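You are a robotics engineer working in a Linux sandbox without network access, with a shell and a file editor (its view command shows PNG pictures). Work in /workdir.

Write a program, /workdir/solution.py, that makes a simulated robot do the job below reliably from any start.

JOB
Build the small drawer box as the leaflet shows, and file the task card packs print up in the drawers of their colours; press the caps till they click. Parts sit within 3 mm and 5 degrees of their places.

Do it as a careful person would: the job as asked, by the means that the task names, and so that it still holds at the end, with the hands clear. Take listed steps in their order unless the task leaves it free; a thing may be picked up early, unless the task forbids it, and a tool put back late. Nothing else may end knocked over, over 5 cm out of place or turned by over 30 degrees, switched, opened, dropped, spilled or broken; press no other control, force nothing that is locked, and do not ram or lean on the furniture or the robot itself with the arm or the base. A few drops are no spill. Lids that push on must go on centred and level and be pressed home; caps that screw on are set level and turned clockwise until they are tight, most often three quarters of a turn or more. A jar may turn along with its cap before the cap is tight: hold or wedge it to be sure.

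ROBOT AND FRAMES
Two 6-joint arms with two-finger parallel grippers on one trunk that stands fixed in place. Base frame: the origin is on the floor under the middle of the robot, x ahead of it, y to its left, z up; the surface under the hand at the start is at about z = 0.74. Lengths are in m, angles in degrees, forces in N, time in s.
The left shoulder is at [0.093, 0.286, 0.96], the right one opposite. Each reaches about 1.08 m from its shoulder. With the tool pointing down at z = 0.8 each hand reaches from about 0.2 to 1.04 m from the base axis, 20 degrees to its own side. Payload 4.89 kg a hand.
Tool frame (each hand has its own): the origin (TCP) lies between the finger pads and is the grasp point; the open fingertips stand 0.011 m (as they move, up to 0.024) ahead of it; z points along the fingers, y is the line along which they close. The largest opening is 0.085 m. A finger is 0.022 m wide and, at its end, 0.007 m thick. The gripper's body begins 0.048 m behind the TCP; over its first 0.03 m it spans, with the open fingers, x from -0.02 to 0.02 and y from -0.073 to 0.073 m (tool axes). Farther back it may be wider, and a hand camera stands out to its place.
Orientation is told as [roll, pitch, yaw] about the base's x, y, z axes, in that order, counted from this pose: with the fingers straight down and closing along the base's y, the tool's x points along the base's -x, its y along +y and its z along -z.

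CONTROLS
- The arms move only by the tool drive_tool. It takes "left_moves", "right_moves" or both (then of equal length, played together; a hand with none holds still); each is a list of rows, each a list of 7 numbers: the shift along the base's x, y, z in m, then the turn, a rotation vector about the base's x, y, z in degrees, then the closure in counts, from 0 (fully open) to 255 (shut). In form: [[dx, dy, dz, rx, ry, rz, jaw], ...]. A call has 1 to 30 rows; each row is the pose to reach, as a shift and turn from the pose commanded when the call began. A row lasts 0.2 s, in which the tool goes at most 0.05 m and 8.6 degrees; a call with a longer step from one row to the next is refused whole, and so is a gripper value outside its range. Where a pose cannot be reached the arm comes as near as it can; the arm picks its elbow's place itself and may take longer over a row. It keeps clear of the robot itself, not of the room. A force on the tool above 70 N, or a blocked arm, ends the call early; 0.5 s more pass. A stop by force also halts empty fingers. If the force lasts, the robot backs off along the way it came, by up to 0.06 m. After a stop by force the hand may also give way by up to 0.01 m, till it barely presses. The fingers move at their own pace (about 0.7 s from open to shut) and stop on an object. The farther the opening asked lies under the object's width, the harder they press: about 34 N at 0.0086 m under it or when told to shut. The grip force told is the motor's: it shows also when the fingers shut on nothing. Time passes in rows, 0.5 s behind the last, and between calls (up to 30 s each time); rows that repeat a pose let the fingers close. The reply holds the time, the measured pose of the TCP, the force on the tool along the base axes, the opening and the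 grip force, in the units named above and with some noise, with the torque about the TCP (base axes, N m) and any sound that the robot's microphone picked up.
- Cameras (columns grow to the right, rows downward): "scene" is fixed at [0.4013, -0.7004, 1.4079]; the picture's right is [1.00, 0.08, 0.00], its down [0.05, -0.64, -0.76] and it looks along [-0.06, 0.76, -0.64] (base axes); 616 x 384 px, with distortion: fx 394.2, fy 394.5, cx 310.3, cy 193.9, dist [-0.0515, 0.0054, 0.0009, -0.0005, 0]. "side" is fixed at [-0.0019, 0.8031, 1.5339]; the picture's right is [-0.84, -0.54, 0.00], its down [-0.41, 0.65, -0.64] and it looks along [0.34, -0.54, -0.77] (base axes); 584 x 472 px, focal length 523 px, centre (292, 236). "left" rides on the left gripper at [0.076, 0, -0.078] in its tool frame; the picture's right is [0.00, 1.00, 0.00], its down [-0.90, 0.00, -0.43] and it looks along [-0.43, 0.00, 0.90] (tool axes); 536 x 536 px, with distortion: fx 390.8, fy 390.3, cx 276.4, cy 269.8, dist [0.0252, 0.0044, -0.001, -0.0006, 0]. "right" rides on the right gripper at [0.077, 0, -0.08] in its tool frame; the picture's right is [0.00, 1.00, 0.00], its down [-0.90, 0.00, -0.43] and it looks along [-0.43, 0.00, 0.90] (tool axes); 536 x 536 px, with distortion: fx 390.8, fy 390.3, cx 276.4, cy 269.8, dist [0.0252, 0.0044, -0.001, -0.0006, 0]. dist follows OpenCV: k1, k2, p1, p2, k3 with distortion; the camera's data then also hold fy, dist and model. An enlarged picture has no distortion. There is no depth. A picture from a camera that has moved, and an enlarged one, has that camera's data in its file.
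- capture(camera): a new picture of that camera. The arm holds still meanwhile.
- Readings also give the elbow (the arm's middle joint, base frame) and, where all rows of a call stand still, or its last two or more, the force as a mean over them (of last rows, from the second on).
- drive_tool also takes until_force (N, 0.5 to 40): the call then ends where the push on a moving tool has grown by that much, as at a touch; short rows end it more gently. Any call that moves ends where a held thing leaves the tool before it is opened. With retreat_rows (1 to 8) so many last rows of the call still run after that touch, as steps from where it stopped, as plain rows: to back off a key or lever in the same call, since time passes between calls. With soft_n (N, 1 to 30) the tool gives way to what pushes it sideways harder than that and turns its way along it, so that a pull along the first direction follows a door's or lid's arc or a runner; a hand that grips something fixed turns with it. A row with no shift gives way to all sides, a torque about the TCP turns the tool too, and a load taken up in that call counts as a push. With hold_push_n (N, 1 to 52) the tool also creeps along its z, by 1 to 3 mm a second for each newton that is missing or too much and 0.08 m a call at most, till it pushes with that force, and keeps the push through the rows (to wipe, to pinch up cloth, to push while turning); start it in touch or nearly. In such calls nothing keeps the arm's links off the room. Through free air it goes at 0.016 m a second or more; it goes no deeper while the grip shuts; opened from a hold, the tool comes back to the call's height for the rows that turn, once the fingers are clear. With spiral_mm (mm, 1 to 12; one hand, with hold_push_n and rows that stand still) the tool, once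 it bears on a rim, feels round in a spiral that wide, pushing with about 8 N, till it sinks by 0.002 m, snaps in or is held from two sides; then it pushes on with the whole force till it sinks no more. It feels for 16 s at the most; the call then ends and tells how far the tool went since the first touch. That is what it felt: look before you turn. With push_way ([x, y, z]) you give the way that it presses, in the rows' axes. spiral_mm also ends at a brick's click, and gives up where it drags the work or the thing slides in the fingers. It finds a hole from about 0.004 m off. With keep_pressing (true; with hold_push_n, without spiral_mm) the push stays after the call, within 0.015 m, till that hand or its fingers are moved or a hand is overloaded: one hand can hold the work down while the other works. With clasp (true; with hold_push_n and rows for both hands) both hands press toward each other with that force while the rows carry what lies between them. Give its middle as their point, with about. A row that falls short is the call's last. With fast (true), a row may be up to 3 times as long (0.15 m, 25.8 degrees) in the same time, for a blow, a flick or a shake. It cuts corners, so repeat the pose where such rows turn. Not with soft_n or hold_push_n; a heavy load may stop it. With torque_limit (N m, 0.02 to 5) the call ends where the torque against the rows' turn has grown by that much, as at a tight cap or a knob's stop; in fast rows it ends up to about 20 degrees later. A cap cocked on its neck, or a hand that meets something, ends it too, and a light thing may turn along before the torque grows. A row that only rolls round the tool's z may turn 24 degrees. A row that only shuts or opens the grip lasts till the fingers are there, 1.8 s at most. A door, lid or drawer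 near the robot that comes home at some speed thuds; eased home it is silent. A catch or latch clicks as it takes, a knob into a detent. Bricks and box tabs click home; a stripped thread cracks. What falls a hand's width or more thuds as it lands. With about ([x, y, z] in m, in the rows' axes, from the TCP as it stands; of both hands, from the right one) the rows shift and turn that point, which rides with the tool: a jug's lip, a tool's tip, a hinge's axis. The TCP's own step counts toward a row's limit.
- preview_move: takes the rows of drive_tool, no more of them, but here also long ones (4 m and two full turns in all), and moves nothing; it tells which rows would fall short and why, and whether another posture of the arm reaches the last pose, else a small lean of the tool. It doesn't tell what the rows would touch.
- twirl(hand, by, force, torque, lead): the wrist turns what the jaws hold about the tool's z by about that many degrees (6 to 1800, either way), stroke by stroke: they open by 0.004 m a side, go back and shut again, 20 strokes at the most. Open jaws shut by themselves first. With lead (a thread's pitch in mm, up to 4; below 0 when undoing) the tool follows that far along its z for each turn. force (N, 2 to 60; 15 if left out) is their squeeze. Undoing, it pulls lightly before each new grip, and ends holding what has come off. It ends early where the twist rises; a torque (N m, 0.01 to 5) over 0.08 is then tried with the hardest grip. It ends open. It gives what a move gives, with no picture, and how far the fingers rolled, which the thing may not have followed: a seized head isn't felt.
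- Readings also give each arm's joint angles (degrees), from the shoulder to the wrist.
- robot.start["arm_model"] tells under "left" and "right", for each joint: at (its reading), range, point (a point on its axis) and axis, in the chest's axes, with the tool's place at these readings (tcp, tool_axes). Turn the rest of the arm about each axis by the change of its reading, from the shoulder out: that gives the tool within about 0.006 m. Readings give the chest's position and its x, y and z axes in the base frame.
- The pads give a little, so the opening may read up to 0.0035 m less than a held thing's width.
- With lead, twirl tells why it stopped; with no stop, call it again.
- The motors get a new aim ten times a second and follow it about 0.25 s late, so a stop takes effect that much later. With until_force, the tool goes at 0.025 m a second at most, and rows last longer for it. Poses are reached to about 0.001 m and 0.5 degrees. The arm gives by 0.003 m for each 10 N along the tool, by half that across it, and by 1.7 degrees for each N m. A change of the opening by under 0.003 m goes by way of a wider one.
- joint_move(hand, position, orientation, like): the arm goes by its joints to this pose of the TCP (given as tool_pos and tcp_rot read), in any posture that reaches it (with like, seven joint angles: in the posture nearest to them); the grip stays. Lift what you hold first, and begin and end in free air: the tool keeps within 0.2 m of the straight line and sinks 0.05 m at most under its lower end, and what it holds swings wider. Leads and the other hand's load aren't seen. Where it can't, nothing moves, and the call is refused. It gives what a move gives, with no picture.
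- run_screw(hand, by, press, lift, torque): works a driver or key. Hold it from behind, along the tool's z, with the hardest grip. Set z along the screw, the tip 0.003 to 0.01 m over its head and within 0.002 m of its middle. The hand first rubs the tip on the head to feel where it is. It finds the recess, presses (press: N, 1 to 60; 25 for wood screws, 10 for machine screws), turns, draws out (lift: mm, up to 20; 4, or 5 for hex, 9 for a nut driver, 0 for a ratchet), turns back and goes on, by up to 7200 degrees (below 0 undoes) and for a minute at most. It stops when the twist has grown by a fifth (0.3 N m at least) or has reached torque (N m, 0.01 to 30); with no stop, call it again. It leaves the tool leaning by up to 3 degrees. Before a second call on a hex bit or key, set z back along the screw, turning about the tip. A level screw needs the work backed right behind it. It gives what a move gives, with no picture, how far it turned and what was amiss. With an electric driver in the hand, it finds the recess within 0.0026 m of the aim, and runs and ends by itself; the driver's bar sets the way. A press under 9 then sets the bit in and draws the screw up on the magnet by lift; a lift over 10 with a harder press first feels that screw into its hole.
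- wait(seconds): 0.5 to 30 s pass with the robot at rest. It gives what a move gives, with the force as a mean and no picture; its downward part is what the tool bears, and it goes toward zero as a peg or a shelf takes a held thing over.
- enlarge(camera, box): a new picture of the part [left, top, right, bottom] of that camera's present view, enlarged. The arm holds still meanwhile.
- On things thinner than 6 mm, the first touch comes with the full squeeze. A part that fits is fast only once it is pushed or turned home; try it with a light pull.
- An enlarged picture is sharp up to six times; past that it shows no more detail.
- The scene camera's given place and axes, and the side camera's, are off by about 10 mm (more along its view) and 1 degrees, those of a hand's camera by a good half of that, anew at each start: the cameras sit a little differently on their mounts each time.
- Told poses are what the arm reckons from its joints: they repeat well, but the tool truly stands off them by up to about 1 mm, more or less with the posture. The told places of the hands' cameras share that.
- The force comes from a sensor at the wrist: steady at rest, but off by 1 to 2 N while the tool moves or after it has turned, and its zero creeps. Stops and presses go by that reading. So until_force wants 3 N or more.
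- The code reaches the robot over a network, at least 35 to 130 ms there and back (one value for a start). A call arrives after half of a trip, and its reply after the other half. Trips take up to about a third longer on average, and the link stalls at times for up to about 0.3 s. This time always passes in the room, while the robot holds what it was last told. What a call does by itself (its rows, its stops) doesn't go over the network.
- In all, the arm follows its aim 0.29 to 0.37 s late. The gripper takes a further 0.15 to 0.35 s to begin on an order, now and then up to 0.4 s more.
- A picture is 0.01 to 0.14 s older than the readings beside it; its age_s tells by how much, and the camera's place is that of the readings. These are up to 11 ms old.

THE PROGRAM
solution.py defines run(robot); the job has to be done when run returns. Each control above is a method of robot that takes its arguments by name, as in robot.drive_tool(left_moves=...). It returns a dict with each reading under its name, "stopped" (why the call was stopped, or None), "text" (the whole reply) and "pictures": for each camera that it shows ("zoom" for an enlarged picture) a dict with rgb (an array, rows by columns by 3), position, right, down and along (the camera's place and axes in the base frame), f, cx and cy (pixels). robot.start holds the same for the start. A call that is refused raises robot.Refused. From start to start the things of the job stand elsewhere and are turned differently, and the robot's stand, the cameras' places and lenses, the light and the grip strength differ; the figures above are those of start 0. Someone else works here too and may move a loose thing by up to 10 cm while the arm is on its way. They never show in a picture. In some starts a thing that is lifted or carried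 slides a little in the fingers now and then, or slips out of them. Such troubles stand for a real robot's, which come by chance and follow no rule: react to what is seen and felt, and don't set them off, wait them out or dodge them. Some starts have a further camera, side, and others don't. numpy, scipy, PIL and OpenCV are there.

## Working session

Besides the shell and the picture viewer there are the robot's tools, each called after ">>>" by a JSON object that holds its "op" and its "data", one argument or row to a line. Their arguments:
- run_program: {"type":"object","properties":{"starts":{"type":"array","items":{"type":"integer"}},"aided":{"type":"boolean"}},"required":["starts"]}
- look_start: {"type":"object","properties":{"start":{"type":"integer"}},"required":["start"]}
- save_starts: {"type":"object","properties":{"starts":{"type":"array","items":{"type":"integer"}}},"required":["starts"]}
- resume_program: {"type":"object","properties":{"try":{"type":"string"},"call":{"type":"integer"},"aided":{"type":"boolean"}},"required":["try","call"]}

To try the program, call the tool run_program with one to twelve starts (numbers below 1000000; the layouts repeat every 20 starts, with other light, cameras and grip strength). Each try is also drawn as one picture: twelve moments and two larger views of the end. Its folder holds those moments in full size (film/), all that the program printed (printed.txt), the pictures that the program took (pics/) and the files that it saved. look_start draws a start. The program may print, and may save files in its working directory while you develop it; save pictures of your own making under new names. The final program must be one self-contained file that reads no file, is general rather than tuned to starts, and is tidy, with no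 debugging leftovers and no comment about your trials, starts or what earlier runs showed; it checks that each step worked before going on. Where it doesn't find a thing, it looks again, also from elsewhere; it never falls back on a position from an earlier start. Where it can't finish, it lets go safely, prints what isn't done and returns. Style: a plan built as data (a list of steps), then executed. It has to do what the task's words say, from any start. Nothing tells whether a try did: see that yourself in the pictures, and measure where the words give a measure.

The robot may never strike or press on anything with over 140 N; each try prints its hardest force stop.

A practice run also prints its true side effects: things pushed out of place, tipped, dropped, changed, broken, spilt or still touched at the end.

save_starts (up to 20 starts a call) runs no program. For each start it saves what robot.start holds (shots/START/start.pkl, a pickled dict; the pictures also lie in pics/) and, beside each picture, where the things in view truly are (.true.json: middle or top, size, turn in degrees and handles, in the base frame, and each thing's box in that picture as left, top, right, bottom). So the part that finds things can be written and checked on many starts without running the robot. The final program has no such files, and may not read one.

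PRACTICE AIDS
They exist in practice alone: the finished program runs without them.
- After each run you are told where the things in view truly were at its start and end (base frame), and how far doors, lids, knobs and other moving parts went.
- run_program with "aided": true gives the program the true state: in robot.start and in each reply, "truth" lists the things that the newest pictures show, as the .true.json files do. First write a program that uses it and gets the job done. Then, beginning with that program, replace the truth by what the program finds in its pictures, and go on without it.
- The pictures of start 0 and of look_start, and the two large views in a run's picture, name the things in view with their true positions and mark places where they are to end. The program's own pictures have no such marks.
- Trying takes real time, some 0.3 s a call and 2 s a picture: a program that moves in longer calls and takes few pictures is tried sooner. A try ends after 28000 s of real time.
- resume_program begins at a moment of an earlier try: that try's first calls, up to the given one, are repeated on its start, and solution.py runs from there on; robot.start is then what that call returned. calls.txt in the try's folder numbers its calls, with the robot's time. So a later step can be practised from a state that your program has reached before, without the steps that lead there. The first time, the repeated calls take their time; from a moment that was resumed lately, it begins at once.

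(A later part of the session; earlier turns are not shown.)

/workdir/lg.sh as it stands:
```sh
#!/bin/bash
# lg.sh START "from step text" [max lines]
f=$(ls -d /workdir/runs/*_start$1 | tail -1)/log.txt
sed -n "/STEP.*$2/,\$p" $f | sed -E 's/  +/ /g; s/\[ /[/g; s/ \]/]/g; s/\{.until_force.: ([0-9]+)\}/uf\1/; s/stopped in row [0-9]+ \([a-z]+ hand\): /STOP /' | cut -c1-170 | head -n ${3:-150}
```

>>> {"op": "run_program", "data": {
  "starts": [2,13],
  "aided": true
}}

```text
start 2: the program ran to its end; ended at 991 s after 657 calls; force stops 0; side effects: none; picture: runs/025_start2/film.png
truly, at the start (base frame, m): drawer box frame middle [0.472, 0.088, 0.818], turned -77.0 degrees; side panel middle [0.485, -0.074, 0.81], turned -90.0 degrees; side panel middle [0.485, -0.154, 0.81], turned -90.0 degrees; back panel middle [0.485, -0.112, 0.81], turned -90.0 degrees; green card drawer middle [0.416, 0.28, 0.76], turned -90.0 degrees; green task card pack middle [0.266, 0.073, 0.749], turned 122.0 degrees; green task card pack middle [0.524, -0.25, 0.755], turned 38.0 degrees; yellow card drawer middle [0.455, 0.476, 0.76], turned 94.0 degrees; yellow task card pack middle [0.302, -0.012, 0.749], turned 77.0 degrees; yellow task card pack middle [0.232, -0.434, 0.749], turned 150.0 degrees; pink card drawer middle [0.663, 0.432, 0.754], turned 174.0 degrees; pink task card pack middle [0.211, -0.274, 0.753], turned 11.0 degrees; pink task card pack middle [0.271, -0.075, 0.755], turned -87.0 degrees; blue card drawer middle [0.271, 0.237, 0.76], turned -19.0 degrees; blue task card pack middle [0.266, -0.193, 0.755], turned 83.0 degrees; blue task card pack middle [0.423, -0.239, 0.755], turned -79.0 degrees
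truly, at the end (base frame, m): drawer box frame middle [0.512, 0.098, 0.818], turned -94.0 degrees; side panel middle [0.508, 0.044, 0.818], turned 86.0 degrees; side panel middle [0.516, 0.153, 0.816], turned -94.0 degrees; back panel middle [0.559, 0.095, 0.816], turned -4.0 degrees; green card drawer middle [0.42, 0.1, 0.761], turned -88.0 degrees; green task card pack middle [0.369, -0.118, 0.755], turned 32.0 degrees; green task card pack middle [0.426, 0.076, 0.761], turned -88.0 degrees; yellow card drawer middle [0.455, 0.476, 0.76], turned 94.0 degrees; yellow task card pack middle [0.302, -0.012, 0.749], turned 77.0 degrees; yellow task card pack middle [0.232, -0.434, 0.749], turned 150.0 degrees; pink card drawer middle [0.663, 0.432, 0.754], turned 174.0 degrees; pink task card pack middle [0.211, -0.274, 0.753], turned 11.0 degrees; pink task card pack middle [0.271, -0.075, 0.755], turned -87.0 degrees; blue card drawer middle [0.271, 0.237, 0.76], turned -19.0 degrees; blue task card pack middle [0.266, -0.193, 0.755], turned 83.0 degrees; blue task card pack middle [0.423, -0.239, 0.755], turned -80.0 degrees
While trying to file green pack 1: the green pack does not sit in its place.
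While trying to start the green drawer on its runners: the frame is not where it was.
While trying to find what has moved: the frame is not to be seen.
While trying to find what has moved: the frame is not to be seen.
While trying to find what has moved: the frame is not to be seen.
While trying to find what has moved: the frame is not to be seen.
While trying to find what has moved: the frame is not to be seen.
While trying to find what has moved: the frame is not to be seen.
Not done: find what has moved; start the green drawer on its runners; file green pack 1; file green pack 2; shut the green drawer; start the yellow drawer on its runners; file yellow pack 1; file yellow pack 2; shut the yellow drawer; start the pink drawer on its runners; file pink pack 1; file pink pack 2; shut the pink drawer; start the blue drawer on its runners; file blue pack 1; file blue pack 2; shut the blue drawer; set the top plate on the pins; press on cap 1; press on cap 2; press on cap 3; press on cap 4.

start 13: the program ran to its end; ended at 591 s after 369 calls; force stops 0; side effects: none; picture: runs/025_start13/film.png
truly, at the start (base frame, m): drawer box frame middle [0.528, 0.155, 0.818], turned -96.0 degrees; side panel middle [0.535, -0.024, 0.81], turned -90.0 degrees; side panel middle [0.535, -0.104, 0.81], turned -90.0 degrees; back panel middle [0.535, -0.062, 0.81], turned -90.0 degrees; green card drawer middle [0.483, 0.328, 0.76], turned -89.0 degrees; green task card pack middle [0.423, 0.027, 0.752], turned 93.0 degrees; green task card pack middle [0.281, -0.314, 0.753], turned 98.0 degrees; yellow card drawer middle [0.307, 0.552, 0.76], turned -34.0 degrees; yellow task card pack middle [0.332, 0.022, 0.753], turned -75.0 degrees; yellow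 task card pack middle [0.303, -0.097, 0.755], turned 132.0 degrees; pink card drawer middle [0.625, 0.415, 0.758], turned -87.0 degrees; pink task card pack middle [0.309, -0.228, 0.755], turned 90.0 degrees; pink task card pack middle [0.396, 0.126, 0.749], turned 27.0 degrees; blue card drawer middle [0.341, 0.347, 0.76], turned -17.0 degrees; blue task card pack middle [0.485, -0.381, 0.749], turned -106.0 degrees; blue task card pack middle [0.42, -0.183, 0.755], turned -88.0 degrees
truly, at the end (base frame, m): drawer box frame middle [0.488, 0.144, 0.818], turned 91.0 degrees; side panel middle [0.487, 0.198, 0.816], turned -89.0 degrees; side panel middle [0.488, 0.089, 0.816], turned 91.0 degrees; back panel middle [0.597, 0.142, 0.77], turned 1.0 degrees; green card drawer middle [0.422, 0.143, 0.766], turned -89.0 degrees; green task card pack middle [0.43, 0.119, 0.765], turned -89.0 degrees; green task card pack middle [0.427, 0.168, 0.765], turned -89.0 degrees; yellow card drawer middle [0.307, 0.552, 0.76], turned -34.0 degrees; yellow task card pack middle [0.332, 0.022, 0.753], turned -75.0 degrees; yellow task card pack middle [0.303, -0.097, 0.755], turned 132.0 degrees; pink card drawer middle [0.625, 0.415, 0.758], turned -87.0 degrees; pink task card pack middle [0.309, -0.228, 0.755], turned 90.0 degrees; pink task card pack middle [0.503, 0.47, 0.755], turned 116.0 degrees; blue card drawer middle [0.341, 0.347, 0.76], turned -17.0 degrees; blue task card pack middle [0.485, -0.381, 0.749], turned -106.0 degrees; blue task card pack middle [0.42, -0.183, 0.755], turned -88.0 degrees
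While trying to file green pack 2: something slipped out of the right hand.
While trying to file green pack 2: the green pack does not sit in its place.
While trying to file green pack 2: the green pack is out of reach.
While trying to file green pack 2: the green pack is out of reach.
While trying to file green pack 2: the green pack is out of reach.
While trying to file green pack 2: the green pack is out of reach.
Not done: file green pack 2; shut the green drawer; start the yellow drawer on its runners; file yellow pack 1; file yellow pack 2; shut the yellow drawer; start the pink drawer on its runners; file pink pack 1; file pink pack 2; shut the pink drawer; start the blue drawer on its runners; file blue pack 1; file blue pack 2; shut the blue drawer; set the top plate on the pins; press on cap 1; press on cap 2; press on cap 3; press on cap 4.
```

```bash
cd /workdir; ./lg.sh 2 "start the green" 72 | grep -vE "route|approach [lr]|rise|agree"; echo ======; grep -E "frame|STEP|back" runs/025_start13/log.txt | sed -E 's/  +/ /g; s/\[ /[/g; s/ \]/]/g' | cut -c1-130 | head -40
```

```text
STEP start the green drawer on its runners t=416 cpu=52 call=201
 fit225 approach id pack s=0.96 n=180 d=[0.8 0.5 -1.6 0.1 0.3 -0.1] at [266. 72.6 739.4] tilt 0
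 fit226 stays pack v[49] s=0.94 n=177 d=[0.3 -0.1 0.1 -0. -0.4 0.1] at [265.9 72.9 739.5]
 #210 take l [276.7 79.4 771.4] F[0. 0.1 -0.3] g40.0 
 #211 lift l [276.4 79.4 801.8] F[0.2 0.5 -0.8] g40.0 
 fit227 measure pack v[50] s=0.97 n=147 d=[-0. -0.1 0.6 -0.1 -0. 0.1] at [369.3 -118.4 776.7]
 #215 lay_down l [375.7 -128.6 792.1] F[0.5 -0.7 -2.3] g40.0 
 #216 lay_down l [376. -128.9 777.5] F[-0.4 -0.3 0.7] g40.0 uf5 STOP the force on the tool changed by as much as was asked; the c 
 #217 release l [376. -128.9 777.5] F[-0.4 -0.1 0.4] g53.9 
 fit228 lay_down id pack s=0.97 n=183 d=[-0. -0. -0.6 -0.1 0. -0.1] at [369.1 -118.1 745.4] tilt 0
 fit229 measure_frame frame v[53, 52] s=0.97 n=1720 d=[-0.3 -0.4 -0.4 -0.1 0. 0.] at [488.3 98. 739.1]
 fit230 approach id drawer s=0.77 n=254 d=[-0.6 -0.4 -0.1 0.2 0.8 -0.] at [424.7 280. 744.9] tilt 0
 fit232 stays drawer v[55] s=0.85 n=156 d=[-0.1 -0. -0.9 -0.2 0.6 -0.] at [424.7 280.1 744.]
 #236 take l [382.4 262. 777.5] F[0.8 0.2 0.] g2.9 
 #237 lift l [382.2 262.1 807.2] F[0.2 0.2 -1.2] g2.9 
 fit233 measure drawer v[56] s=0.71 n=103 d=[-0.3 0.1 -1.1 0.1 0.9 0.1] at [366.8 99.1 762.2]
 #241 enter_drawer l [337.6 81.6 788.2] F[-0.5 0.3 -1.2] g2.9 
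 #242 enter_drawer l [347.7 81.7 787.7] F[-0.3 -0.7 -1.3] g2.9 
 #243 enter_drawer l [352. 82.5 787.2] F[0.2 -0.1 -1.3] g2.9 
 #244 enter_drawer l [356.6 82.1 787.4] F[-0.4 0.4 -0.5] g2.9 uf3 STOP the force on the tool changed by as much as was asked; the c 
 #245 enter_drawer l [337.7 81.8 788.4] F[0.9 0.3 -0.3] g2.9 
 #246 enter_drawer l [347.2 82.4 788.9] F[0. 0.4 -0.5] g2.9 
 #247 enter_drawer l [352.2 81.7 788.7] F[0.2 -0.1 -0.5] g2.9 
 #248 enter_drawer l [358.9 82.3 787.5] F[0.1 0.5 -0.2] g3.3 uf3 STOP the force on the tool changed by as much as was asked; the c 
 #249 enter_drawer l [338.1 80.9 788.3] F[1.2 0.2 -0.1] g2.9 
 #250 enter_drawer l [347.1 80.9 787.2] F[0.8 0.4 -0.1] g2.9 
 #251 enter_drawer l [351.9 81. 788.] F[-0.1 0.4 -0.2] g2.9 
 #252 enter_drawer l [363.9 81.5 787.4] F[1. 0.7 -0.8] g3.3 uf3 STOP the force on the tool changed by as much as was asked; the c 
 #253 enter_drawer l [337.6 82.9 788.1] F[0.6 -0.2 -0.7] g2.9 
 #254 enter_drawer l [346.8 82.8 787.7] F[0.6 -0.1 -0.6] g2.9 
 #255 enter_drawer l [352.1 82.8 787.4] F[-0.4 0.1 -1.1] g2.9 
 #256 enter_drawer l [362.4 83.2 787.1] F[0.5 -0.3 -0.7] g2.9 uf3 STOP the force on the tool changed by as much as was asked; the c 
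 #257 enter_drawer l [338.5 81.5 786.9] F[0.9 0. -0.4] g2.9 
 #258 enter_drawer l [346.6 82.3 786.8] F[0.4 0.2 -0.6] g2.9 
 #259 enter_drawer l [352.7 82.1 786.7] F[0.6 -0.3 -0.2] g2.9 
 #260 enter_drawer l [358.4 82.2 786.5] F[0.2 0.1 -0.6] g2.9 uf3 STOP the force on the tool changed by as much as was asked; the c 
 #261 enter_drawer l [338.1 81.4 788.8] F[0.1 -0.2 -0.9] g2.9 
 #262 enter_drawer l [346.5 80.7 789.] F[0. -0.6 -0.2] g2.9 
 #263 enter_drawer l [352.7 80.8 788.3] F[-0.4 0.1 -0.9] g2.9 
 #264 enter_drawer l [365.7 80.8 788.1] F[0.5 -0.3 -0.3] g2.9 uf3 STOP the force on the tool changed by as much as was asked; the c 
 #265 enter_drawer l [337.8 83. 789.] F[1.3 -0.2 -0.3] g2.9 
 #266 enter_drawer l [346.9 83. 788.7] F[-0.1 -0.2 -0.1] g2.9 
 #267 enter_drawer l [352.6 83.2 788.6] F[0.2 -0.2 0.5] g2.9 
 #268 enter_drawer l [365.9 83. 788.5] F[0.5 0.1 -1.2] g3.3 uf3 STOP the force on the tool changed by as much as was asked; the c 
 #269 enter_drawer l [337.3 82. 789.6] F[0.7 -0.3 -1.2] g2.9 
 #270 enter_drawer l [347.7 82. 789.5] F[-0.1 0.1 -1.3] g2.9 
 #271 enter_drawer l [351.4 81.9 789.2] F[-0.1 0.3 -1.] g2.9 
 #272 enter_drawer l [368.3 81.9 789.1] F[0.3 0. -1.] g2.9 uf3 STOP the force on the tool changed by as much as was asked; the 
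 #273 enter_drawer l [337.6 80.3 788.3] F[0.5 -0.5 -0.5] g2.9 
 #274 enter_drawer l [346.8 80.5 787.6] F[0.4 -0.2 -0.7] g2.9 
 #275 enter_drawer l [351.9 80. 787.5] F[0.2 -0.4 -0.8] g2.9 
 #276 enter_drawer l [371.6 80. 787.4] F[-2.7 0.3 -1.] g2.9 uf3 
 #277 start_drawer l [388.3 80.6 787.7] F[-2.9 0.8 -0.6] g3.3 uf8 
 #278 release l [388.8 79.9 787.6] F[-0.1 0.3 -0.1] g16.7 
======
STEP find the parts t=0 cpu=1 call=0
 fit4 spot id frame s=0.55 n=2260 d=[0.7 4.2 -2.4 -0.8 0.1 -1.8] at [537.2 153. 740.6] tilt 1
 fit5 spot id frame s=0.72 n=1471 d=[-0.5 9.5 -0.9 0.8 0.2 0.] at [527.7 153.3 739.5] tilt 0
 fit6 spot id back panel s=0.80 n=905 d=[0.3 3.3 3.5 1.5 -0.1 0.8] at [535.1 -60. 746.5] tilt 2
 fit7 spot id back panel s=0.40 n=447 d=[7.2 3.6 -3.5 -0. -1.6 -0.6] at [524.8 -105.6 739.5] tilt 2
 fit8 spot id back panel s=0.48 n=191 d=[2.3 -5.7 4.7 -3. -0.2 -2.8] at [585.8 -522.2 747.7] tilt 3
STEP stand the frame with its front to the robot t=171 cpu=37 call=70
 fit185 approach id frame s=0.74 n=459 d=[0.3 -0.2 -0.1 -0.1 0.1 -0.1] at [527.9 153.6 739.4] tilt 0
 fit186 stays frame v[25] s=0.74 n=349 d=[0.2 0. 0. -0. 0. 0.] at [527.9 153.8 739.5]
 fit187 measure frame v[26] s=0.71 n=321 d=[-1.6 8.5 -3.7 4.3 0.7 -0.1] at [497.7 145.2 766.2]
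 fit188 lay_down id frame s=0.69 n=460 d=[0.6 0.6 -0.2 0. -0.1 0.2] at [488.3 142.8 739.8] tilt 0
STEP slide in the back panel t=255 cpu=46 call=111
 fit189 measure_frame frame v[28, 29] s=0.77 n=1568 d=[-0.6 -0.5 0.5 -0.1 0.1 0.2] at [487.8 143.4 740.3]
 fit190 approach id back panel s=1.00 n=230 d=[-0.3 -0.1 0.1 -0. 0.2 -0.1] at [534.8 -60.1 746.5] tilt 1
 fit191 stays back v[31] s=1.00 n=170 d=[0.2 -0.2 -1.1 -0. 0. 0.1] at [534.9 -60.3 745.4]
 fit192 measure back v[32] s=1.00 n=92 d=[0.1 -0.2 -1.8 -0.1 -0. 0.1] at [560.6 143.8 910.4]
 fit193 aim frame v[33] s=0.69 n=750 d=[-0.2 0.9 -0. 0.1 -0. -0.1] at [488.7 143.6 740.2]
 fit194 check_seated back v[34] s=0.60 n=43 d=[0.1 -0.5 0. 0.2 -0. 0.4] at [536.4 144. 752.3]
STEP slide in side panel 1 t=320 cpu=48 call=145
 fit199 aim frame v[38] s=0.73 n=646 d=[0.2 -0.5 0.1 -0. -0.1 0.] at [488. 143.4 740.4]
STEP slide in side panel 2 t=374 cpu=49 call=171
 fit205 aim frame v[43] s=0.68 n=453 d=[1.3 -0.4 -0.4 -0. -0.1 -0.2] at [487.6 142.4 740.]
 fit207 check_seated frame v[45, 47, 46] s=0.67 n=859 d=[0.1 -0. 0.2 0. -0.2 0.2] at [487.7 142.4 740.1]
STEP start the green drawer on its runners t=446 cpu=51 call=207
 fit209 measure_frame frame v[48, 49] s=0.61 n=1081 d=[0.2 -0.3 0. -0.2 -0.1 0.1] at [487.3 142.1 740.2]
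 fit214 start_drawer frame v[53, 54] s=0.65 n=619 d=[-1.5 0. -0.2 0.1 0.4 0.2] at [487.6 144. 740.]
STEP file green pack 1 t=509 cpu=53 call=241
STEP file green pack 2 t=593 cpu=56 call=286
 FAIL file green pack 2 : Setback('something slipped out of the right hand') ['file_pack:1538', 'travel:1018', 'route:1008', 'driv
STEP free the hands t=607 cpu=57 call=298
STEP find what has moved t=611 cpu=57 call=301
STEP file green pack 2 t=623 cpu=58 call=310
 FAIL file green pack 2 : Setback('the green pack does not sit in its place') ['file_pack:1552', 'leave_seated:1390', 'check_seate
STEP file green pack 2 t=683 cpu=59 call=343
 FAIL file green pack 2 : Setback('the green pack is out of reach') ['file_pack:1537', 'fetch:1336', 'lay_aside:1322', 'lose:1189'
STEP find what has moved t=684 cpu=60 call=343
STEP file green pack 2 t=692 cpu=61 call=349
 FAIL file green pack 2 : Setback('the green pack is out of reach') ['file_pack:1537', 'fetch:1336', 'lay_aside:1322', 'lose:1189'
STEP find what has moved t=693 cpu=62 call=349
STEP file green pack 2 t=701 cpu=63 call=355
```

View /workdir/runs/025_start13/film.png

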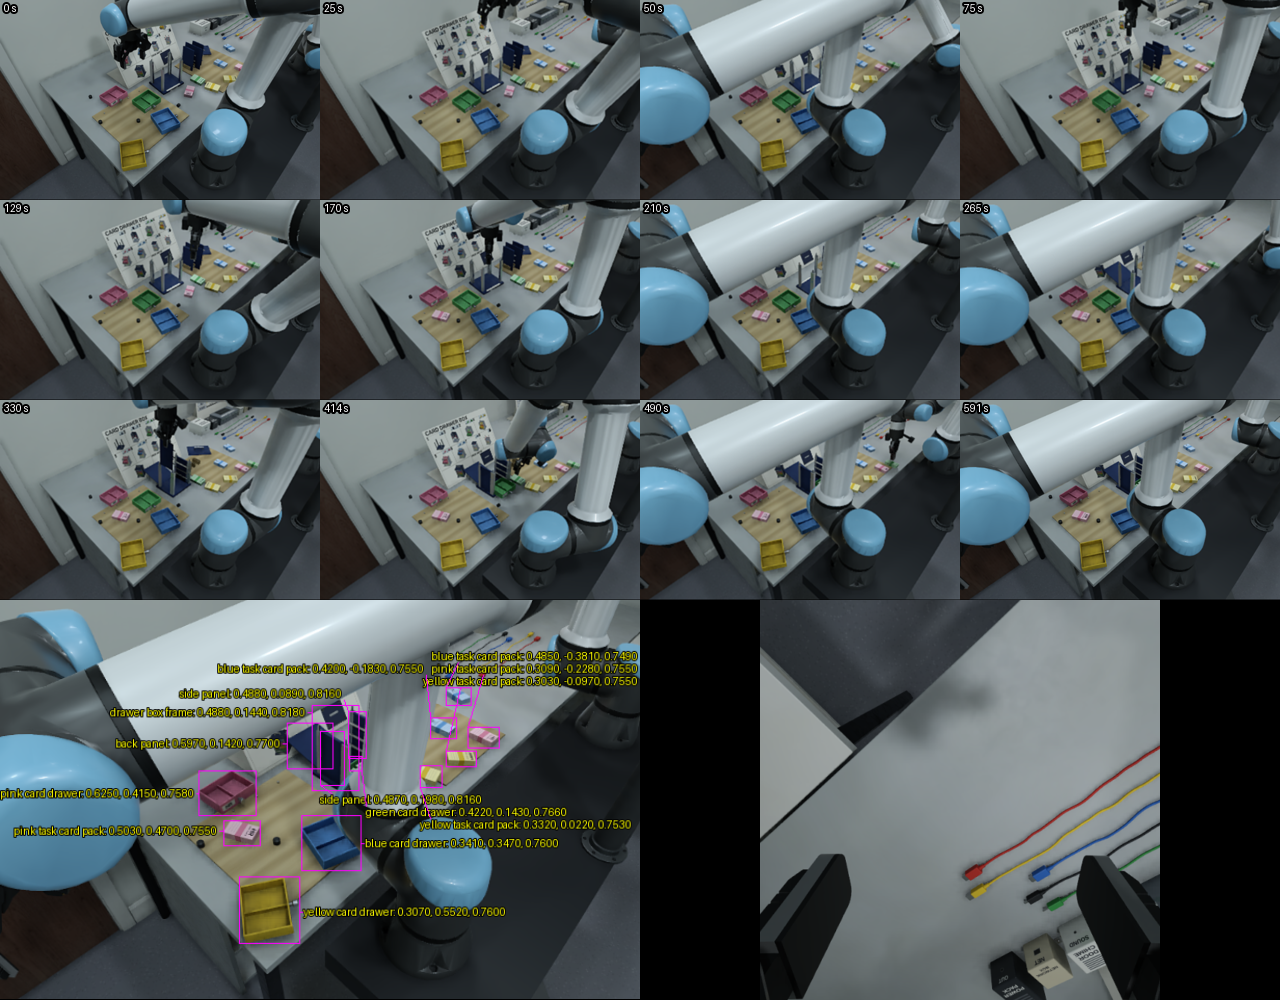

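```bash
cd /workdir; ls; wc -l src/*.py; cat src/a_core.py src/b_vision.py
```

```text
__pycache__
build.sh
cal.py
cal2.py
dev.py
devtail.py
dims.py
e1.py
e2.py
ed.py
extra.py
fails.sh
fing.py
grid.py
lg.sh
m2.py
m3.py
m4.py
m5.py
m6.py
meas1.py
mkstate.py
mock.py
mont.py
off.py
pics
runs
sf.py
shots
solution.py
src
src_023
st
start0
t1.py
t2.py
t3.py
t4.py
t5.py
t6.py
tab.py
v
x0.py
  252 src/a_core.py
  298 src/b_vision.py
  152 src/c_parts.py
  140 src/d_find.py
  368 src/e_bench.py
  467 src/f_job.py
 1677 total
"""Builds the card drawer box and files the task card packs in it.

Lengths are in mm and angles in degrees; poses are 4 x 4 matrices in the base frame.
"""
import itertools
from collections import Counter
from dataclasses import dataclass, field
from functools import cached_property, lru_cache

import cv2
import numpy as np
from scipy.optimize import least_squares
from scipy.spatial.transform import Rotation

# ---------------------------------------------------------------- poses


def shift(x=0.0, y=0.0, z=0.0):
    pose = np.eye(4)
    pose[:3, 3] = x, y, z
    return pose


def turn(x=0.0, y=0.0, z=0.0):
    pose = np.eye(4)
    pose[:3, :3] = cv2.Rodrigues(np.radians([x, y, z]))[0]
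    return pose


def inverse(pose):
    return np.linalg.inv(pose)


def apply(pose, points):
    return np.asarray(points, float) @ pose[:3, :3].T + pose[:3, 3]


def unit(vectors):
    return vectors / np.maximum(np.linalg.norm(vectors, axis=-1, keepdims=True), 1e-9)


def wrap(angle, period=360.0):
    return (angle + period / 2) % period - period / 2


def rotation_of(pose):
    return Rotation.from_matrix(pose[:3, :3]).as_rotvec(degrees=True)


def yaw_of(pose):
    return np.degrees(np.arctan2(pose[1, 0] - pose[0, 1], pose[0, 0] + pose[1, 1]))


def tilt_of(pose):
    return np.degrees(np.arccos(np.clip(pose[2, 2], -1, 1)))


def level(x, y, z, yaw=0.0):
    return shift(x, y, z) @ turn(z=yaw)


def raised(pose, height):
    return shift(z=height) @ pose


def distance(a, b):
    return np.linalg.norm(a[:3, 3] - b[:3, 3])


def angle(a, b):
    return np.linalg.norm(rotation_of(a @ inverse(b)))


def between(a, b, step, swing):
    """Poses on the straight way from a to b, at most step and swing apart."""
    move, spin = b[:3, 3] - a[:3, 3], rotation_of(inverse(a) @ b)
    count = int(max(np.linalg.norm(move) / step, np.linalg.norm(spin) / swing)) + 1
    return [shift(*move * k / count) @ a @ turn(*spin * k / count) for k in range(1, count + 1)]


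# ---------------------------------------------------------------- hands

DOWN = turn(y=180)
FULL_GAP = 85.3
CAMERA_LEAN = 25.5
CAMERA_MOUNT = shift(77, 0, -80) @ turn(y=-CAMERA_LEAN) @ turn(z=90)


class Setback(Exception):
    """A step did not work out; it may be tried again."""


def tool_pose(x, y, z, yaw=0.0, lean=0.0):
    """The tool pointing down; a positive lean takes the wrist away from the camera's side."""
    return shift(x, y, z) @ turn(z=yaw) @ turn(y=lean) @ DOWN


def fingertip(gap):
    """How far the fingertips stand ahead of the tool's origin at this opening."""
    return np.sqrt(57.5 ** 2 - (gap / 2 - 5.7) ** 2) - 33.1


def skin(solid, spacing):
    """Points all over a solid's faces."""
    spans = [np.linspace(a, b, int(np.ceil((b - a) / spacing)) + 1) for a, b in solid.T]
    points = np.array(list(itertools.product(*spans)))
    return points[((points == solid[0]) | (points == solid[1])).any(axis=1)]


@lru_cache(maxsize=None)
def gripper_points(gap):
    """Points on the fingers, the gripper's body and the camera, in the tool's frame."""
    y, z = gap / 2, fingertip(gap)
    finger = np.vstack([skin(box(11, (y, y + 7.5), (z, z - 38)), 6), skin(box(8, (y, y + 15), (z - 20, z - 45)), 9),
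                        skin(box(14, (y, y + 30), (z - 45, z - 62)), 12), skin(box(20, (0, 64 + gap / 9), (z - 64, -90)), 14)])
    body = [box(45, 45, (-85, -200)), box((-52, 0), 20, (-65, -105)), box((60, 105), 22, (-70, -115))]
    return np.vstack([finger, finger * [1, -1, 1], *(skin(solid, 18) for solid in body)])


class Hand:
    """One arm with its gripper and camera."""

    def __init__(self, robot, name):
        self.robot, self.name = robot, name
        self.side = 1 if name == "left" else -1
        self.base = np.array([60.0, 420.0 * self.side])
        self.rest = tool_pose(290, 850 * self.side, 1080, 40 * self.side)
        self.mount = CAMERA_MOUNT
        self.white = np.ones(3)
        self.lens = robot.start["pictures"][name]
        self.jaw, self.load, self.source, self.clicks = 0, None, None, 0
        self.read(robot.start)

    def read(self, reply):
        self.pose = shift(*np.multiply(reply[self.name + "_tool_pos"], 1000))
        spin = Rotation.from_euler("xyz", reply[self.name + "_tcp_rot"], degrees=True)
        self.pose[:3, :3] = spin.as_matrix() @ DOWN[:3, :3]
        self.gap = reply[self.name + "_finger_gap"] * 1000
        self.force = np.array(reply[self.name + "_wrist_force"])
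        self.stopped, self.text = reply["stopped"], reply["text"]
        heard = str(reply.get("heard"))
        self.clicks += heard.count("snap") - heard.count("pop")

    def rows(self, poses):
        rows, spin = [], np.zeros(3)
        for pose in poses:
            short = rotation_of(pose @ inverse(self.pose))
            spin = min(short, short - 360 * unit(short), key=lambda way: np.linalg.norm(way - spin))
            rows.append([*(pose[:3, 3] - self.pose[:3, 3]) / 1000, *spin, self.jaw])
        return {self.name + "_moves": np.round(rows, 6).tolist()}

    def drive(self, poses, **options):
        """Plays one row for each pose, till they are done or the robot stops."""
        poses = list(poses)
        while poses:
            count = next((k for k, pose in enumerate(poses[:30]) if angle(pose, self.pose) > 170), 30)
            lead_in = between(self.pose, poses[0], 49.5, 8.5)[:-1]
            if lead_in:
                poses = lead_in + poses
                continue
            self.read(self.robot.drive_tool(**self.rows(poses[:count]), **options))
            last, poses = poses[:count][-1], poses[count:]
            if f"{self.name} hand out of reach" in self.text and (distance(last, self.pose) > 8 or angle(last, self.pose) > 3):
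                raise Setback(f"the {self.name} hand fell short")
            if self.stopped and "left the tool" in self.stopped:
                raise Setback(f"something slipped out of the {self.name} hand")
            if self.stopped and not options:
                raise Setback(f"the {self.name} hand was {self.stopped}")
            if self.stopped:
                return

    def move(self, pose, step=45.0, rest=2, **options):
        self.drive(between(self.pose, pose, step, 8) + [pose] * rest, **options)

    def set_gap(self, gap):
        """Sets the opening that the next rows ask for."""
        self.jaw = round(float(np.interp(gap, [0, 18.4, 42.3, 65.2, FULL_GAP], [255, 200, 130, 60, 0])))

    def grip(self, gap):
        self.set_gap(gap)
        self.drive([self.pose])

    def rise(self, height):
        """Goes straight up and then opens fully."""
        self.move(raised(self.pose, height), step=25, rest=0)
        self.grip(FULL_GAP)

    def joints(self, pose):
        """Points along the wrist and the near end of the forearm."""
        heading = np.radians(self.heading(pose))
        across, wrist = np.array([-np.sin(heading), np.cos(heading), 0]), apply(pose, [0, 0, -240])
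        knuckle = wrist - 100 * unit(np.cross(pose[:3, 2], across))
        return np.array([wrist, knuckle, *(knuckle + across * self.side * out for out in (65, 130))])

    def body(self, pose, gap):
        """Points on the gripper and the wrist with the tool in this pose."""
        housings = self.joints(pose)[:, None] + 65 * unit(skin(box(1, 1, 1), 1))
        return np.vstack([apply(pose, gripper_points(round(gap))), *housings])

    def heading(self, pose):
        """The tool's yaw at which the wrist joint is in the middle of its range."""
        x, y = apply(pose, [0, 0, -240])[:2] - self.base
        return np.degrees(np.arctan2(y, x) + self.side * np.arcsin(min(1.0, 133 / np.hypot(x, y))))

    def wrist(self, pose):
        return wrap(yaw_of(pose @ DOWN) - self.heading(pose))

    def reaches(self, pose):
        wrist = apply(pose, [0, 0, -240])
        return (np.interp(wrist[2], [1010, 1190], [285, 210]) < np.linalg.norm(wrist[:2] - self.base)
                and np.linalg.norm(wrist[:2] - [130, -410 * self.side]) > 240
                and np.linalg.norm(wrist - [*self.base, 960]) < 855 and abs(self.wrist(pose)) < 168)

    def swing(self, a, b):
        """Poses from a to b that turn the way the wrist allows and keep off the arm's own base.

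        A held thing turns about its own middle.
        """
        pivot = shift(*apply(self.load.offset, self.load.kind.middle)) if self.load else np.eye(4)
        yaws = [self.heading(pose) + self.wrist(pose) for pose in (a, b)]
        leans = [rotation_of(turn(z=-yaw) @ pose @ DOWN) for yaw, pose in zip(yaws, (a, b))]
        start, end = (a @ pivot)[:3, 3], (b @ pivot)[:3, 3]
        nearest = min(290, *(np.linalg.norm(apply(pose, [0, 0, -240])[:2] - self.base) for pose in (a, b)))
        count = int(max(distance(a, b) / 42, (abs(yaws[1] - yaws[0]) + np.linalg.norm(leans[1] - leans[0])) / 8.3)) + 1
        poses = [a]
        for share in np.arange(1, count + 1) / count:
            yaw, lean = yaws[0] + share * (yaws[1] - yaws[0]), leans[0] + share * (leans[1] - leans[0])
            pose = level(*start + share * (end - start), yaw) @ turn(*lean) @ DOWN @ inverse(pivot)
            out = apply(pose, [0, 0, -240])[:2] - self.base
            poses += between(poses[-1], shift(*out * max(0, nearest / np.linalg.norm(out) - 1)) @ pose, 49, 8.4)
        return poses[1:]

    def follows(self, poses):
        """Whether the arm can go through these poses from where it is."""
        try:
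            return "fall short" not in self.robot.preview_move(**self.rows(poses[::-(len(poses) // 30 + 1)][::-1]))["text"]
        except self.robot.Refused:
            return True

    def look(self, points=None):
        """A picture from where the hand is, enlarged round these points if there are any."""
        if points is not None:
            local = apply(inverse(self.pose @ self.mount), points)
            pixels = local[:, :2] / np.maximum(local[:, 2:], 1) * self.lens["f"] + [self.lens["cx"], self.lens["cy"]]
            size = len(self.lens["rgb"])
            low, high = pixels.min(axis=0).clip(0, size), pixels.max(axis=0).clip(0, size)
            width = int(max(*(high - low), size / 5))
            if width < 0.85 * size:
                left, top = ((low + high - width) / 2).clip(0, size - width).astype(int).tolist()
                reply = self.robot.enlarge(camera=self.name, box=[left, top, left + width, top + width])
                return View(self, reply["pictures"]["zoom"])
        return View(self, self.robot.capture(camera=self.name)["pictures"][self.name])


# ---------------------------------------------------------------- shapes

def box(x, y, z):
    """A solid given by its span along each axis; a single number spans both ways from zero."""
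    return np.array([sorted(span) if np.ndim(span) else (-span, span) for span in (x, y, z)], float).T


def corners(solid):
    return np.array(list(itertools.product(*solid.T)))


def edges(*solids):
    lines = {(tuple(a), tuple(b)) for solid in solids for a, b in itertools.combinations(corners(solid), 2)
             if np.count_nonzero(a != b) == 1}
    return sorted(lines)


def ring(x, y, z, radius, count=12):
    points = [(x + radius * np.cos(a), y + radius * np.sin(a), z) for a in np.linspace(0, 2 * np.pi, count + 1)]
    return list(zip(points, points[1:]))


class Shape:
    """Solids that take up room and hide what is behind them, and the edges to look for.

    Contours are lines that show only where they form the outline.
    """

    def __init__(self, solids, lines, spacing=3.0, contours=()):
        self.solids = np.array(solids).reshape(-1, 2, 3)
        points, tangents, sharp = [], [], []
        for index, (a, b) in enumerate(np.array([*lines, *contours], float)):
            count = max(1, round(np.linalg.norm(b - a) / spacing))
            points += [a + (b - a) * (k + 0.5) / count for k in range(count)]
            tangents += [unit(b - a)] * count
            sharp += [index < len(lines)] * count
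        self.points, self.tangents, self.sharp = np.array(points), np.array(tangents), np.array(sharp)

    def hides(self, pose, eye, points):
        eye, points = apply(inverse(pose), eye), apply(inverse(pose), points)
        rays = (points - eye)[:, None] + 1e-9
        low, high = (self.solids[:, 0] + 0.02 - eye) / rays, (self.solids[:, 1] - 0.02 - eye) / rays
        enter, leave = np.minimum(low, high).max(axis=2), np.maximum(low, high).min(axis=2)
        return ((enter < leave) & (enter < 1) & (leave > 0)).any(axis=1)


# ---------------------------------------------------------------- pictures

def sample(image, pixels):
    return cv2.remap(image, pixels.astype(np.float32), None, cv2.INTER_LINEAR, borderMode=cv2.BORDER_REPLICATE)


class View:
    """A picture of a hand's camera, free of distortion, with the tool's pose at that moment."""

    def __init__(self, hand, picture):
        self.hand, self.tool, self.gap = hand, hand.pose.copy(), hand.gap
        self.focal = np.array([picture["f"], picture.get("fy", picture["f"])])
        self.centre = np.array([picture["cx"], picture["cy"]]) - 0.5
        self.rgb = np.asarray(picture["rgb"], np.float32)
        self.size = np.array(self.rgb.shape[1::-1])
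        if picture.get("dist") is not None:
            lens = np.eye(3)
            lens[[0, 1], [0, 1]], lens[:2, 2] = self.focal, self.centre
            maps = cv2.initUndistortRectifyMap(lens, np.array(picture["dist"], float), None, lens,
                                               tuple(self.size.tolist()), cv2.CV_32FC1)
            self.rgb = cv2.remap(self.rgb, *maps, cv2.INTER_CUBIC, borderMode=cv2.BORDER_REPLICATE).clip(0, 255)
        self.tone = cv2.GaussianBlur(self.rgb, (0, 0), 0.7)

    @property
    def camera(self):
        return self.tool @ self.hand.mount

    @property
    def eye(self):
        return self.camera[:3, 3]

    @cached_property
    def shades(self):
        """Hue, strength of colour and lightness, measured against the table."""
        return cv2.split(cv2.cvtColor(np.float32(self.tone / self.hand.white), cv2.COLOR_RGB2HSV))

    @cached_property
    def steepness(self):
        """A weight for each pixel that is high where it looks straight down past the fingers."""
        rays = self.rays(np.dstack(np.meshgrid(*map(np.arange, self.size))))
        return np.float32(np.clip(-rays[..., 2], 0, 1) ** 8 * self.open_area())

    def project(self, points):
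        local = apply(inverse(self.camera), points)
        return local[..., :2] / np.maximum(local[..., 2:], 1) * self.focal + self.centre

    def rays(self, pixels):
        flat = (np.asarray(pixels, float) - self.centre) / self.focal
        return unit(np.concatenate([flat, np.ones_like(flat[..., :1])], axis=-1) @ self.camera[:3, :3].T)

    def at_height(self, pixels, z):
        rays = self.rays(pixels)
        return self.eye + rays * (z - self.eye[2]) / np.minimum(rays[..., 2:], -1e-3)

    def outline(self, *clouds):
        """A mask of what the hulls of these point clouds cover."""
        mask = np.zeros(self.rgb.shape[:2], np.uint8)
        for cloud in clouds:
            pixels = np.round(self.project(cloud).clip(-9000, 9000)).astype(np.int32)
            cv2.fillConvexPoly(mask, cv2.convexHull(pixels), 1)
        return mask

    def open_area(self):
        """A mask of the picture without its border and the hand's own fingers."""
        y, z = self.gap / 2, fingertip(self.gap)
        pad = corners(box(12, (y - 0.8, y + 8.5), (z + 1, z - 39)))
        back = corners(box(9, (y, y + 16), (z - 8, z - 45)))
        link = np.vstack([corners(box(15, (y - 1, y + 20), (z - 35, -45))), corners(box(15, (y - 4, 80), (z - 44, -50)))])
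        mask = 1 - self.outline(*(apply(self.tool, part * [1, side, 1]) for part in (pad, back, link) for side in (1, -1)))
        mask[:4], mask[-4:], mask[:, :4], mask[:, -4:] = 0, 0, 0, 0
        return mask

    def edge_table(self, pixels, normals, reach):
        """For half-pixel steps along each normal: where the nearest colour edge is, and how clear."""
        steps = np.arange(-2 * reach, 2 * reach + 1) / 2
        line = pixels[:, None] + steps[None, :, None] * normals[:, None]
        along = normals[:, None, ::-1] * [1, -1]
        colour = np.mean([sample(self.tone, line + k * along) for k in (-2, -1, 0, 1, 2)], axis=0)
        light = cv2.blur(colour.mean(axis=2), (11, 1))
        slope = np.linalg.norm(np.gradient(colour, axis=1), axis=2) * 2
        before, after = np.roll(slope, 1, axis=1), np.roll(slope, -1, axis=1)
        clarity = slope / (slope + 4 + 0.06 * light)
        peak = (slope > before) & (slope >= after) & (slope > 2 + 0.015 * light)
        peak &= slope > 0.3 * cv2.dilate(slope, np.ones((1, 13), np.uint8))
        peak[:, [0, -1]] = False
        place = steps + 0.25 * (after - before) / np.maximum(2 * slope - before - after, 1e-6)
        index = np.arange(len(steps))
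        left = np.maximum.accumulate(np.where(peak, index, -9999), axis=1)
        right = np.minimum.accumulate(np.where(peak, index, 9999)[:, ::-1], axis=1)[:, ::-1]
        nearest = np.where(index - left <= right - index, left, right).clip(0, len(steps) - 1)
        return np.take_along_axis(np.where(peak, place, 999), nearest, 1), np.take_along_axis(clarity, nearest, 1)


def nudge(change):
    return shift(*change[:3]) @ turn(*change[3:6])


def edge_samples(shape, pose, view, others, past_fingers):
    """The shape's edge points that this view shows, with their pixels and normals."""
    points = apply(pose, shape.points)
    pixels = view.project(points)
    along = view.project(apply(pose, shape.points + shape.tangents)) - pixels
    seen = ((pixels > 4) & (pixels < view.size - 5)).all(axis=1)
    seen &= np.abs(np.sum(unit(points - view.eye) * (shape.tangents @ pose[:3, :3].T), axis=1)) < 0.997
    if not shape.sharp.all():
        hull = cv2.convexHull(np.float32(pixels))
        depths = np.array([cv2.pointPolygonTest(hull, pixel, True) for pixel in pixels.tolist()])
        seen &= shape.sharp | (depths < 0.005 * np.ptp(pixels, axis=0).min())
    if past_fingers:
        seen &= sample(view.open_area(), pixels[None])[0] > 0
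    for other, place in [(shape, pose), *others]:
        seen &= ~other.hides(place, view.eye, points)
    return shape.points[seen], pixels[seen], unit(along[seen, ::-1] * [-1, 1])


@dataclass
class Fit:
    pose: np.ndarray
    support: float = 0.0
    matches: list = field(default_factory=list)

    @property
    def evidence(self):
        """The number of edge points that were found, less twice those that were not."""
        return sum(len(points) for _, points, _, _ in self.matches) * (3 - 2 / max(self.support, 0.1))


def fit(shape, guess, views, spread, others=(), axes=np.eye(4), past_fingers=True):
    """Moves the shape from the guess till its edges lie on those of the pictures.

    spread tells how far off the guess may be along and about the given axes of the shape.
    """
    def placed(change):
        return guess @ axes @ nudge(change * spread) @ inverse(axes)

    spread = np.maximum(np.array(spread, float), 1e-3)
    total, result = np.zeros(6), Fit(guess)
    for tries, reach, widths in ((400, 45, (4, 3, 2, 1.5, 1, 1)), (40, 10, (2, 1.5, 1, 1, 0.8)), (1, 5, (1, 0.8, 0.8, 0.8))):
        pose = placed(total)
        found = [(view, *edge_samples(shape, pose, view, others, past_fingers)) for view in views]
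        found = [entry for entry in found if len(entry[1])]
        if sum(len(entry[1]) for entry in found) < 6:
            return result
        slopes = np.vstack([
            np.stack([np.sum((view.project(apply(placed(total + 0.01 * axis), points)) - pixels)
                             * normals, axis=1) * 100 for axis in np.eye(6)], axis=1)
            for view, points, pixels, normals in found])
        places, clarity = (np.vstack(part) for part in zip(*(view.edge_table(*rest, reach) for view, _, *rest in found)))
        # One pixel, or as many as 0.3 mm take up, or as many as several views may disagree by.
        grain = np.concatenate([view.focal[0] * np.maximum(0.3 / np.linalg.norm(apply(pose, points) - view.eye, axis=1),
                                                           0.002 * (len(views) > 1)) for view, points, _, _ in found]).clip(1)
        rows = np.arange(len(slopes))

        def match(changes, width):
            offsets = changes @ slopes.T
            columns = np.round(2 * (offsets + reach)).astype(int).clip(0, 4 * reach)
            misses = (places[rows, columns] - offsets) / grain
            return misses, clarity[rows, columns] * np.exp(-0.5 * (misses / width) ** 2)

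        def best(changes, width, count):
            scores = match(changes, width)[1].mean(axis=1) - 0.004 * np.sum((total + changes) ** 2, axis=1)
            return changes[np.argsort(-scores)[:count]]

        changes = np.random.default_rng(0).normal(size=(10 * tries - 9, 6)) * (0.8 if tries > 100 else 0.25)
        changes[0] = 0
        changes = np.vstack([changes[:1], best(changes, widths[0], tries // 5)])
        design = slopes / grain[:, None]
        products = (design[:, :, None] * design[:, None, :]).reshape(-1, 36)
        for width in widths:
            misses, weights = match(changes, width)
            normal = (weights @ products).reshape(-1, 6, 6) + np.eye(6)
            changes = changes + np.linalg.solve(normal, ((weights * misses) @ design - total - changes)[..., None])[..., 0]
        change = best(changes, widths[-1], 1)
        misses = match(change, 1)[0][0]
        total = total + change[0]
        good, offsets = np.abs(misses) < 1.1, misses * grain + slopes @ change[0]
        ends = np.cumsum([len(entry[1]) for entry in found])[:-1]
        matches = [(view, points[ok], (pixels + normals * offset[:, None])[ok], normals[ok])
                   for (view, points, pixels, normals), ok, offset in zip(found, np.split(good, ends), np.split(offsets, ends))]
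        result = Fit(placed(total), good.mean(), matches)
    return result


# ---------------------------------------------------------------- camera calibration

PAD = FULL_GAP / 2
PAD_LINES = [((-5, PAD, 11), (7, PAD, 11)), ((-10.9, PAD, 5), (-10.9, PAD, -12)), ((11, PAD + 1.6, 6), (11, PAD + 1.6, -23)),
             *[((10, PAD + 0.7, 9.1), (10, PAD + 1.8, 9.1))] * 5]
PAD_EDGES = Shape([], [np.multiply(line, [1, side, 1]) for line in PAD_LINES for side in (1, -1)], spacing=0.7)


def feature_pairs(views):
    """Pixels that show the same spot, for each two views."""
    sift = cv2.SIFT_create(contrastThreshold=0.015, enable_precise_upscale=True)
    features = []
    for view in views:
        grey = view.rgb.mean(axis=2)
        grey = (grey * 220 / np.percentile(grey, 97)).clip(0, 255).astype(np.uint8)
        keys, codes = sift.detectAndCompute(grey, cv2.erode(view.open_area(), np.ones((9, 9), np.uint8)))
        if len(keys) > 8:
            features.append((view, np.array([key.pt for key in keys]), codes))
    pairs = []
    for (a, spots_a, codes_a), (b, spots_b, codes_b) in itertools.combinations(features, 2):
        alike = [first for first, second in cv2.BFMatcher().knnMatch(codes_a, codes_b, k=2)
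                 if first.distance < 0.72 * second.distance]
        if len(alike) > 5 and np.linalg.norm(a.eye - b.eye) > 40:
            pairs.append((a, b, spots_a[[m.queryIdx for m in alike]], spots_b[[m.trainIdx for m in alike]]))
    return pairs


def ray_misses(a, b, pixels_a, pixels_b):
    """By how many pixels the rays of two views pass each other."""
    way, rays_b = unit(b.eye - a.eye), b.rays(pixels_b)
    plane_a, plane_b = np.cross(way, a.rays(pixels_a)), np.cross(way, rays_b)
    return a.focal[0] * np.sum(plane_a * rays_b, axis=1) / np.sqrt(np.sum(plane_a ** 2 + plane_b ** 2, axis=1))


def crossings(a, b, pixels_a, pixels_b):
    rays_a, rays_b = a.rays(pixels_a), b.rays(pixels_b)
    across = np.cross(rays_b, np.cross(rays_a, rays_b))
    return a.eye + rays_a * ((across @ (b.eye - a.eye)) / (np.sum(rays_a * across, axis=1) + 1e-12))[:, None]


def calibrate(hand, views):
    """Finds how the camera sits on the hand, from the open fingers and from spots seen twice.

    Gives those spots' places.
    """
    still = View(hand, {"f": views[0].focal[0], "fy": views[0].focal[1], "cx": views[0].centre[0] + 0.5,
                        "cy": views[0].centre[1] + 0.5, "rgb": np.mean([view.rgb for view in views], axis=0)})
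    still.tool = np.eye(4)
    pads = fit(PAD_EDGES, np.eye(4), [still], (5, 5, 5, 0.3, 0.3, 0.6), past_fingers=False)
    if pads.support < 0.6:
        raise Setback(f"the {hand.name} camera does not show its fingers")
    _, points, pixels, normals = pads.matches[0]
    first = hand.mount = inverse(pads.pose) @ hand.mount
    pairs = feature_pairs(views)

    def misses(change):
        hand.mount = first @ nudge(change)
        at_pads = np.sum((still.project(points) - pixels) * normals, axis=1)
        return np.concatenate([0.7 * at_pads, *(ray_misses(*pair) for pair in pairs)])

    change = np.zeros(6)
    for limit, scale in ((15, 1.5), (2, 0.4), (1, 0.3)):
        keep = [np.abs(ray_misses(*pair)) < limit for pair in pairs]
        pairs = [(a, b, at_a[ok], at_b[ok]) for (a, b, at_a, at_b), ok in zip(pairs, keep) if ok.sum() > 3]
        change = least_squares(misses, change, loss="cauchy", f_scale=scale, xtol=1e-4).x
        misses(change)
    return np.vstack([crossings(*pair) for pair in pairs])
```

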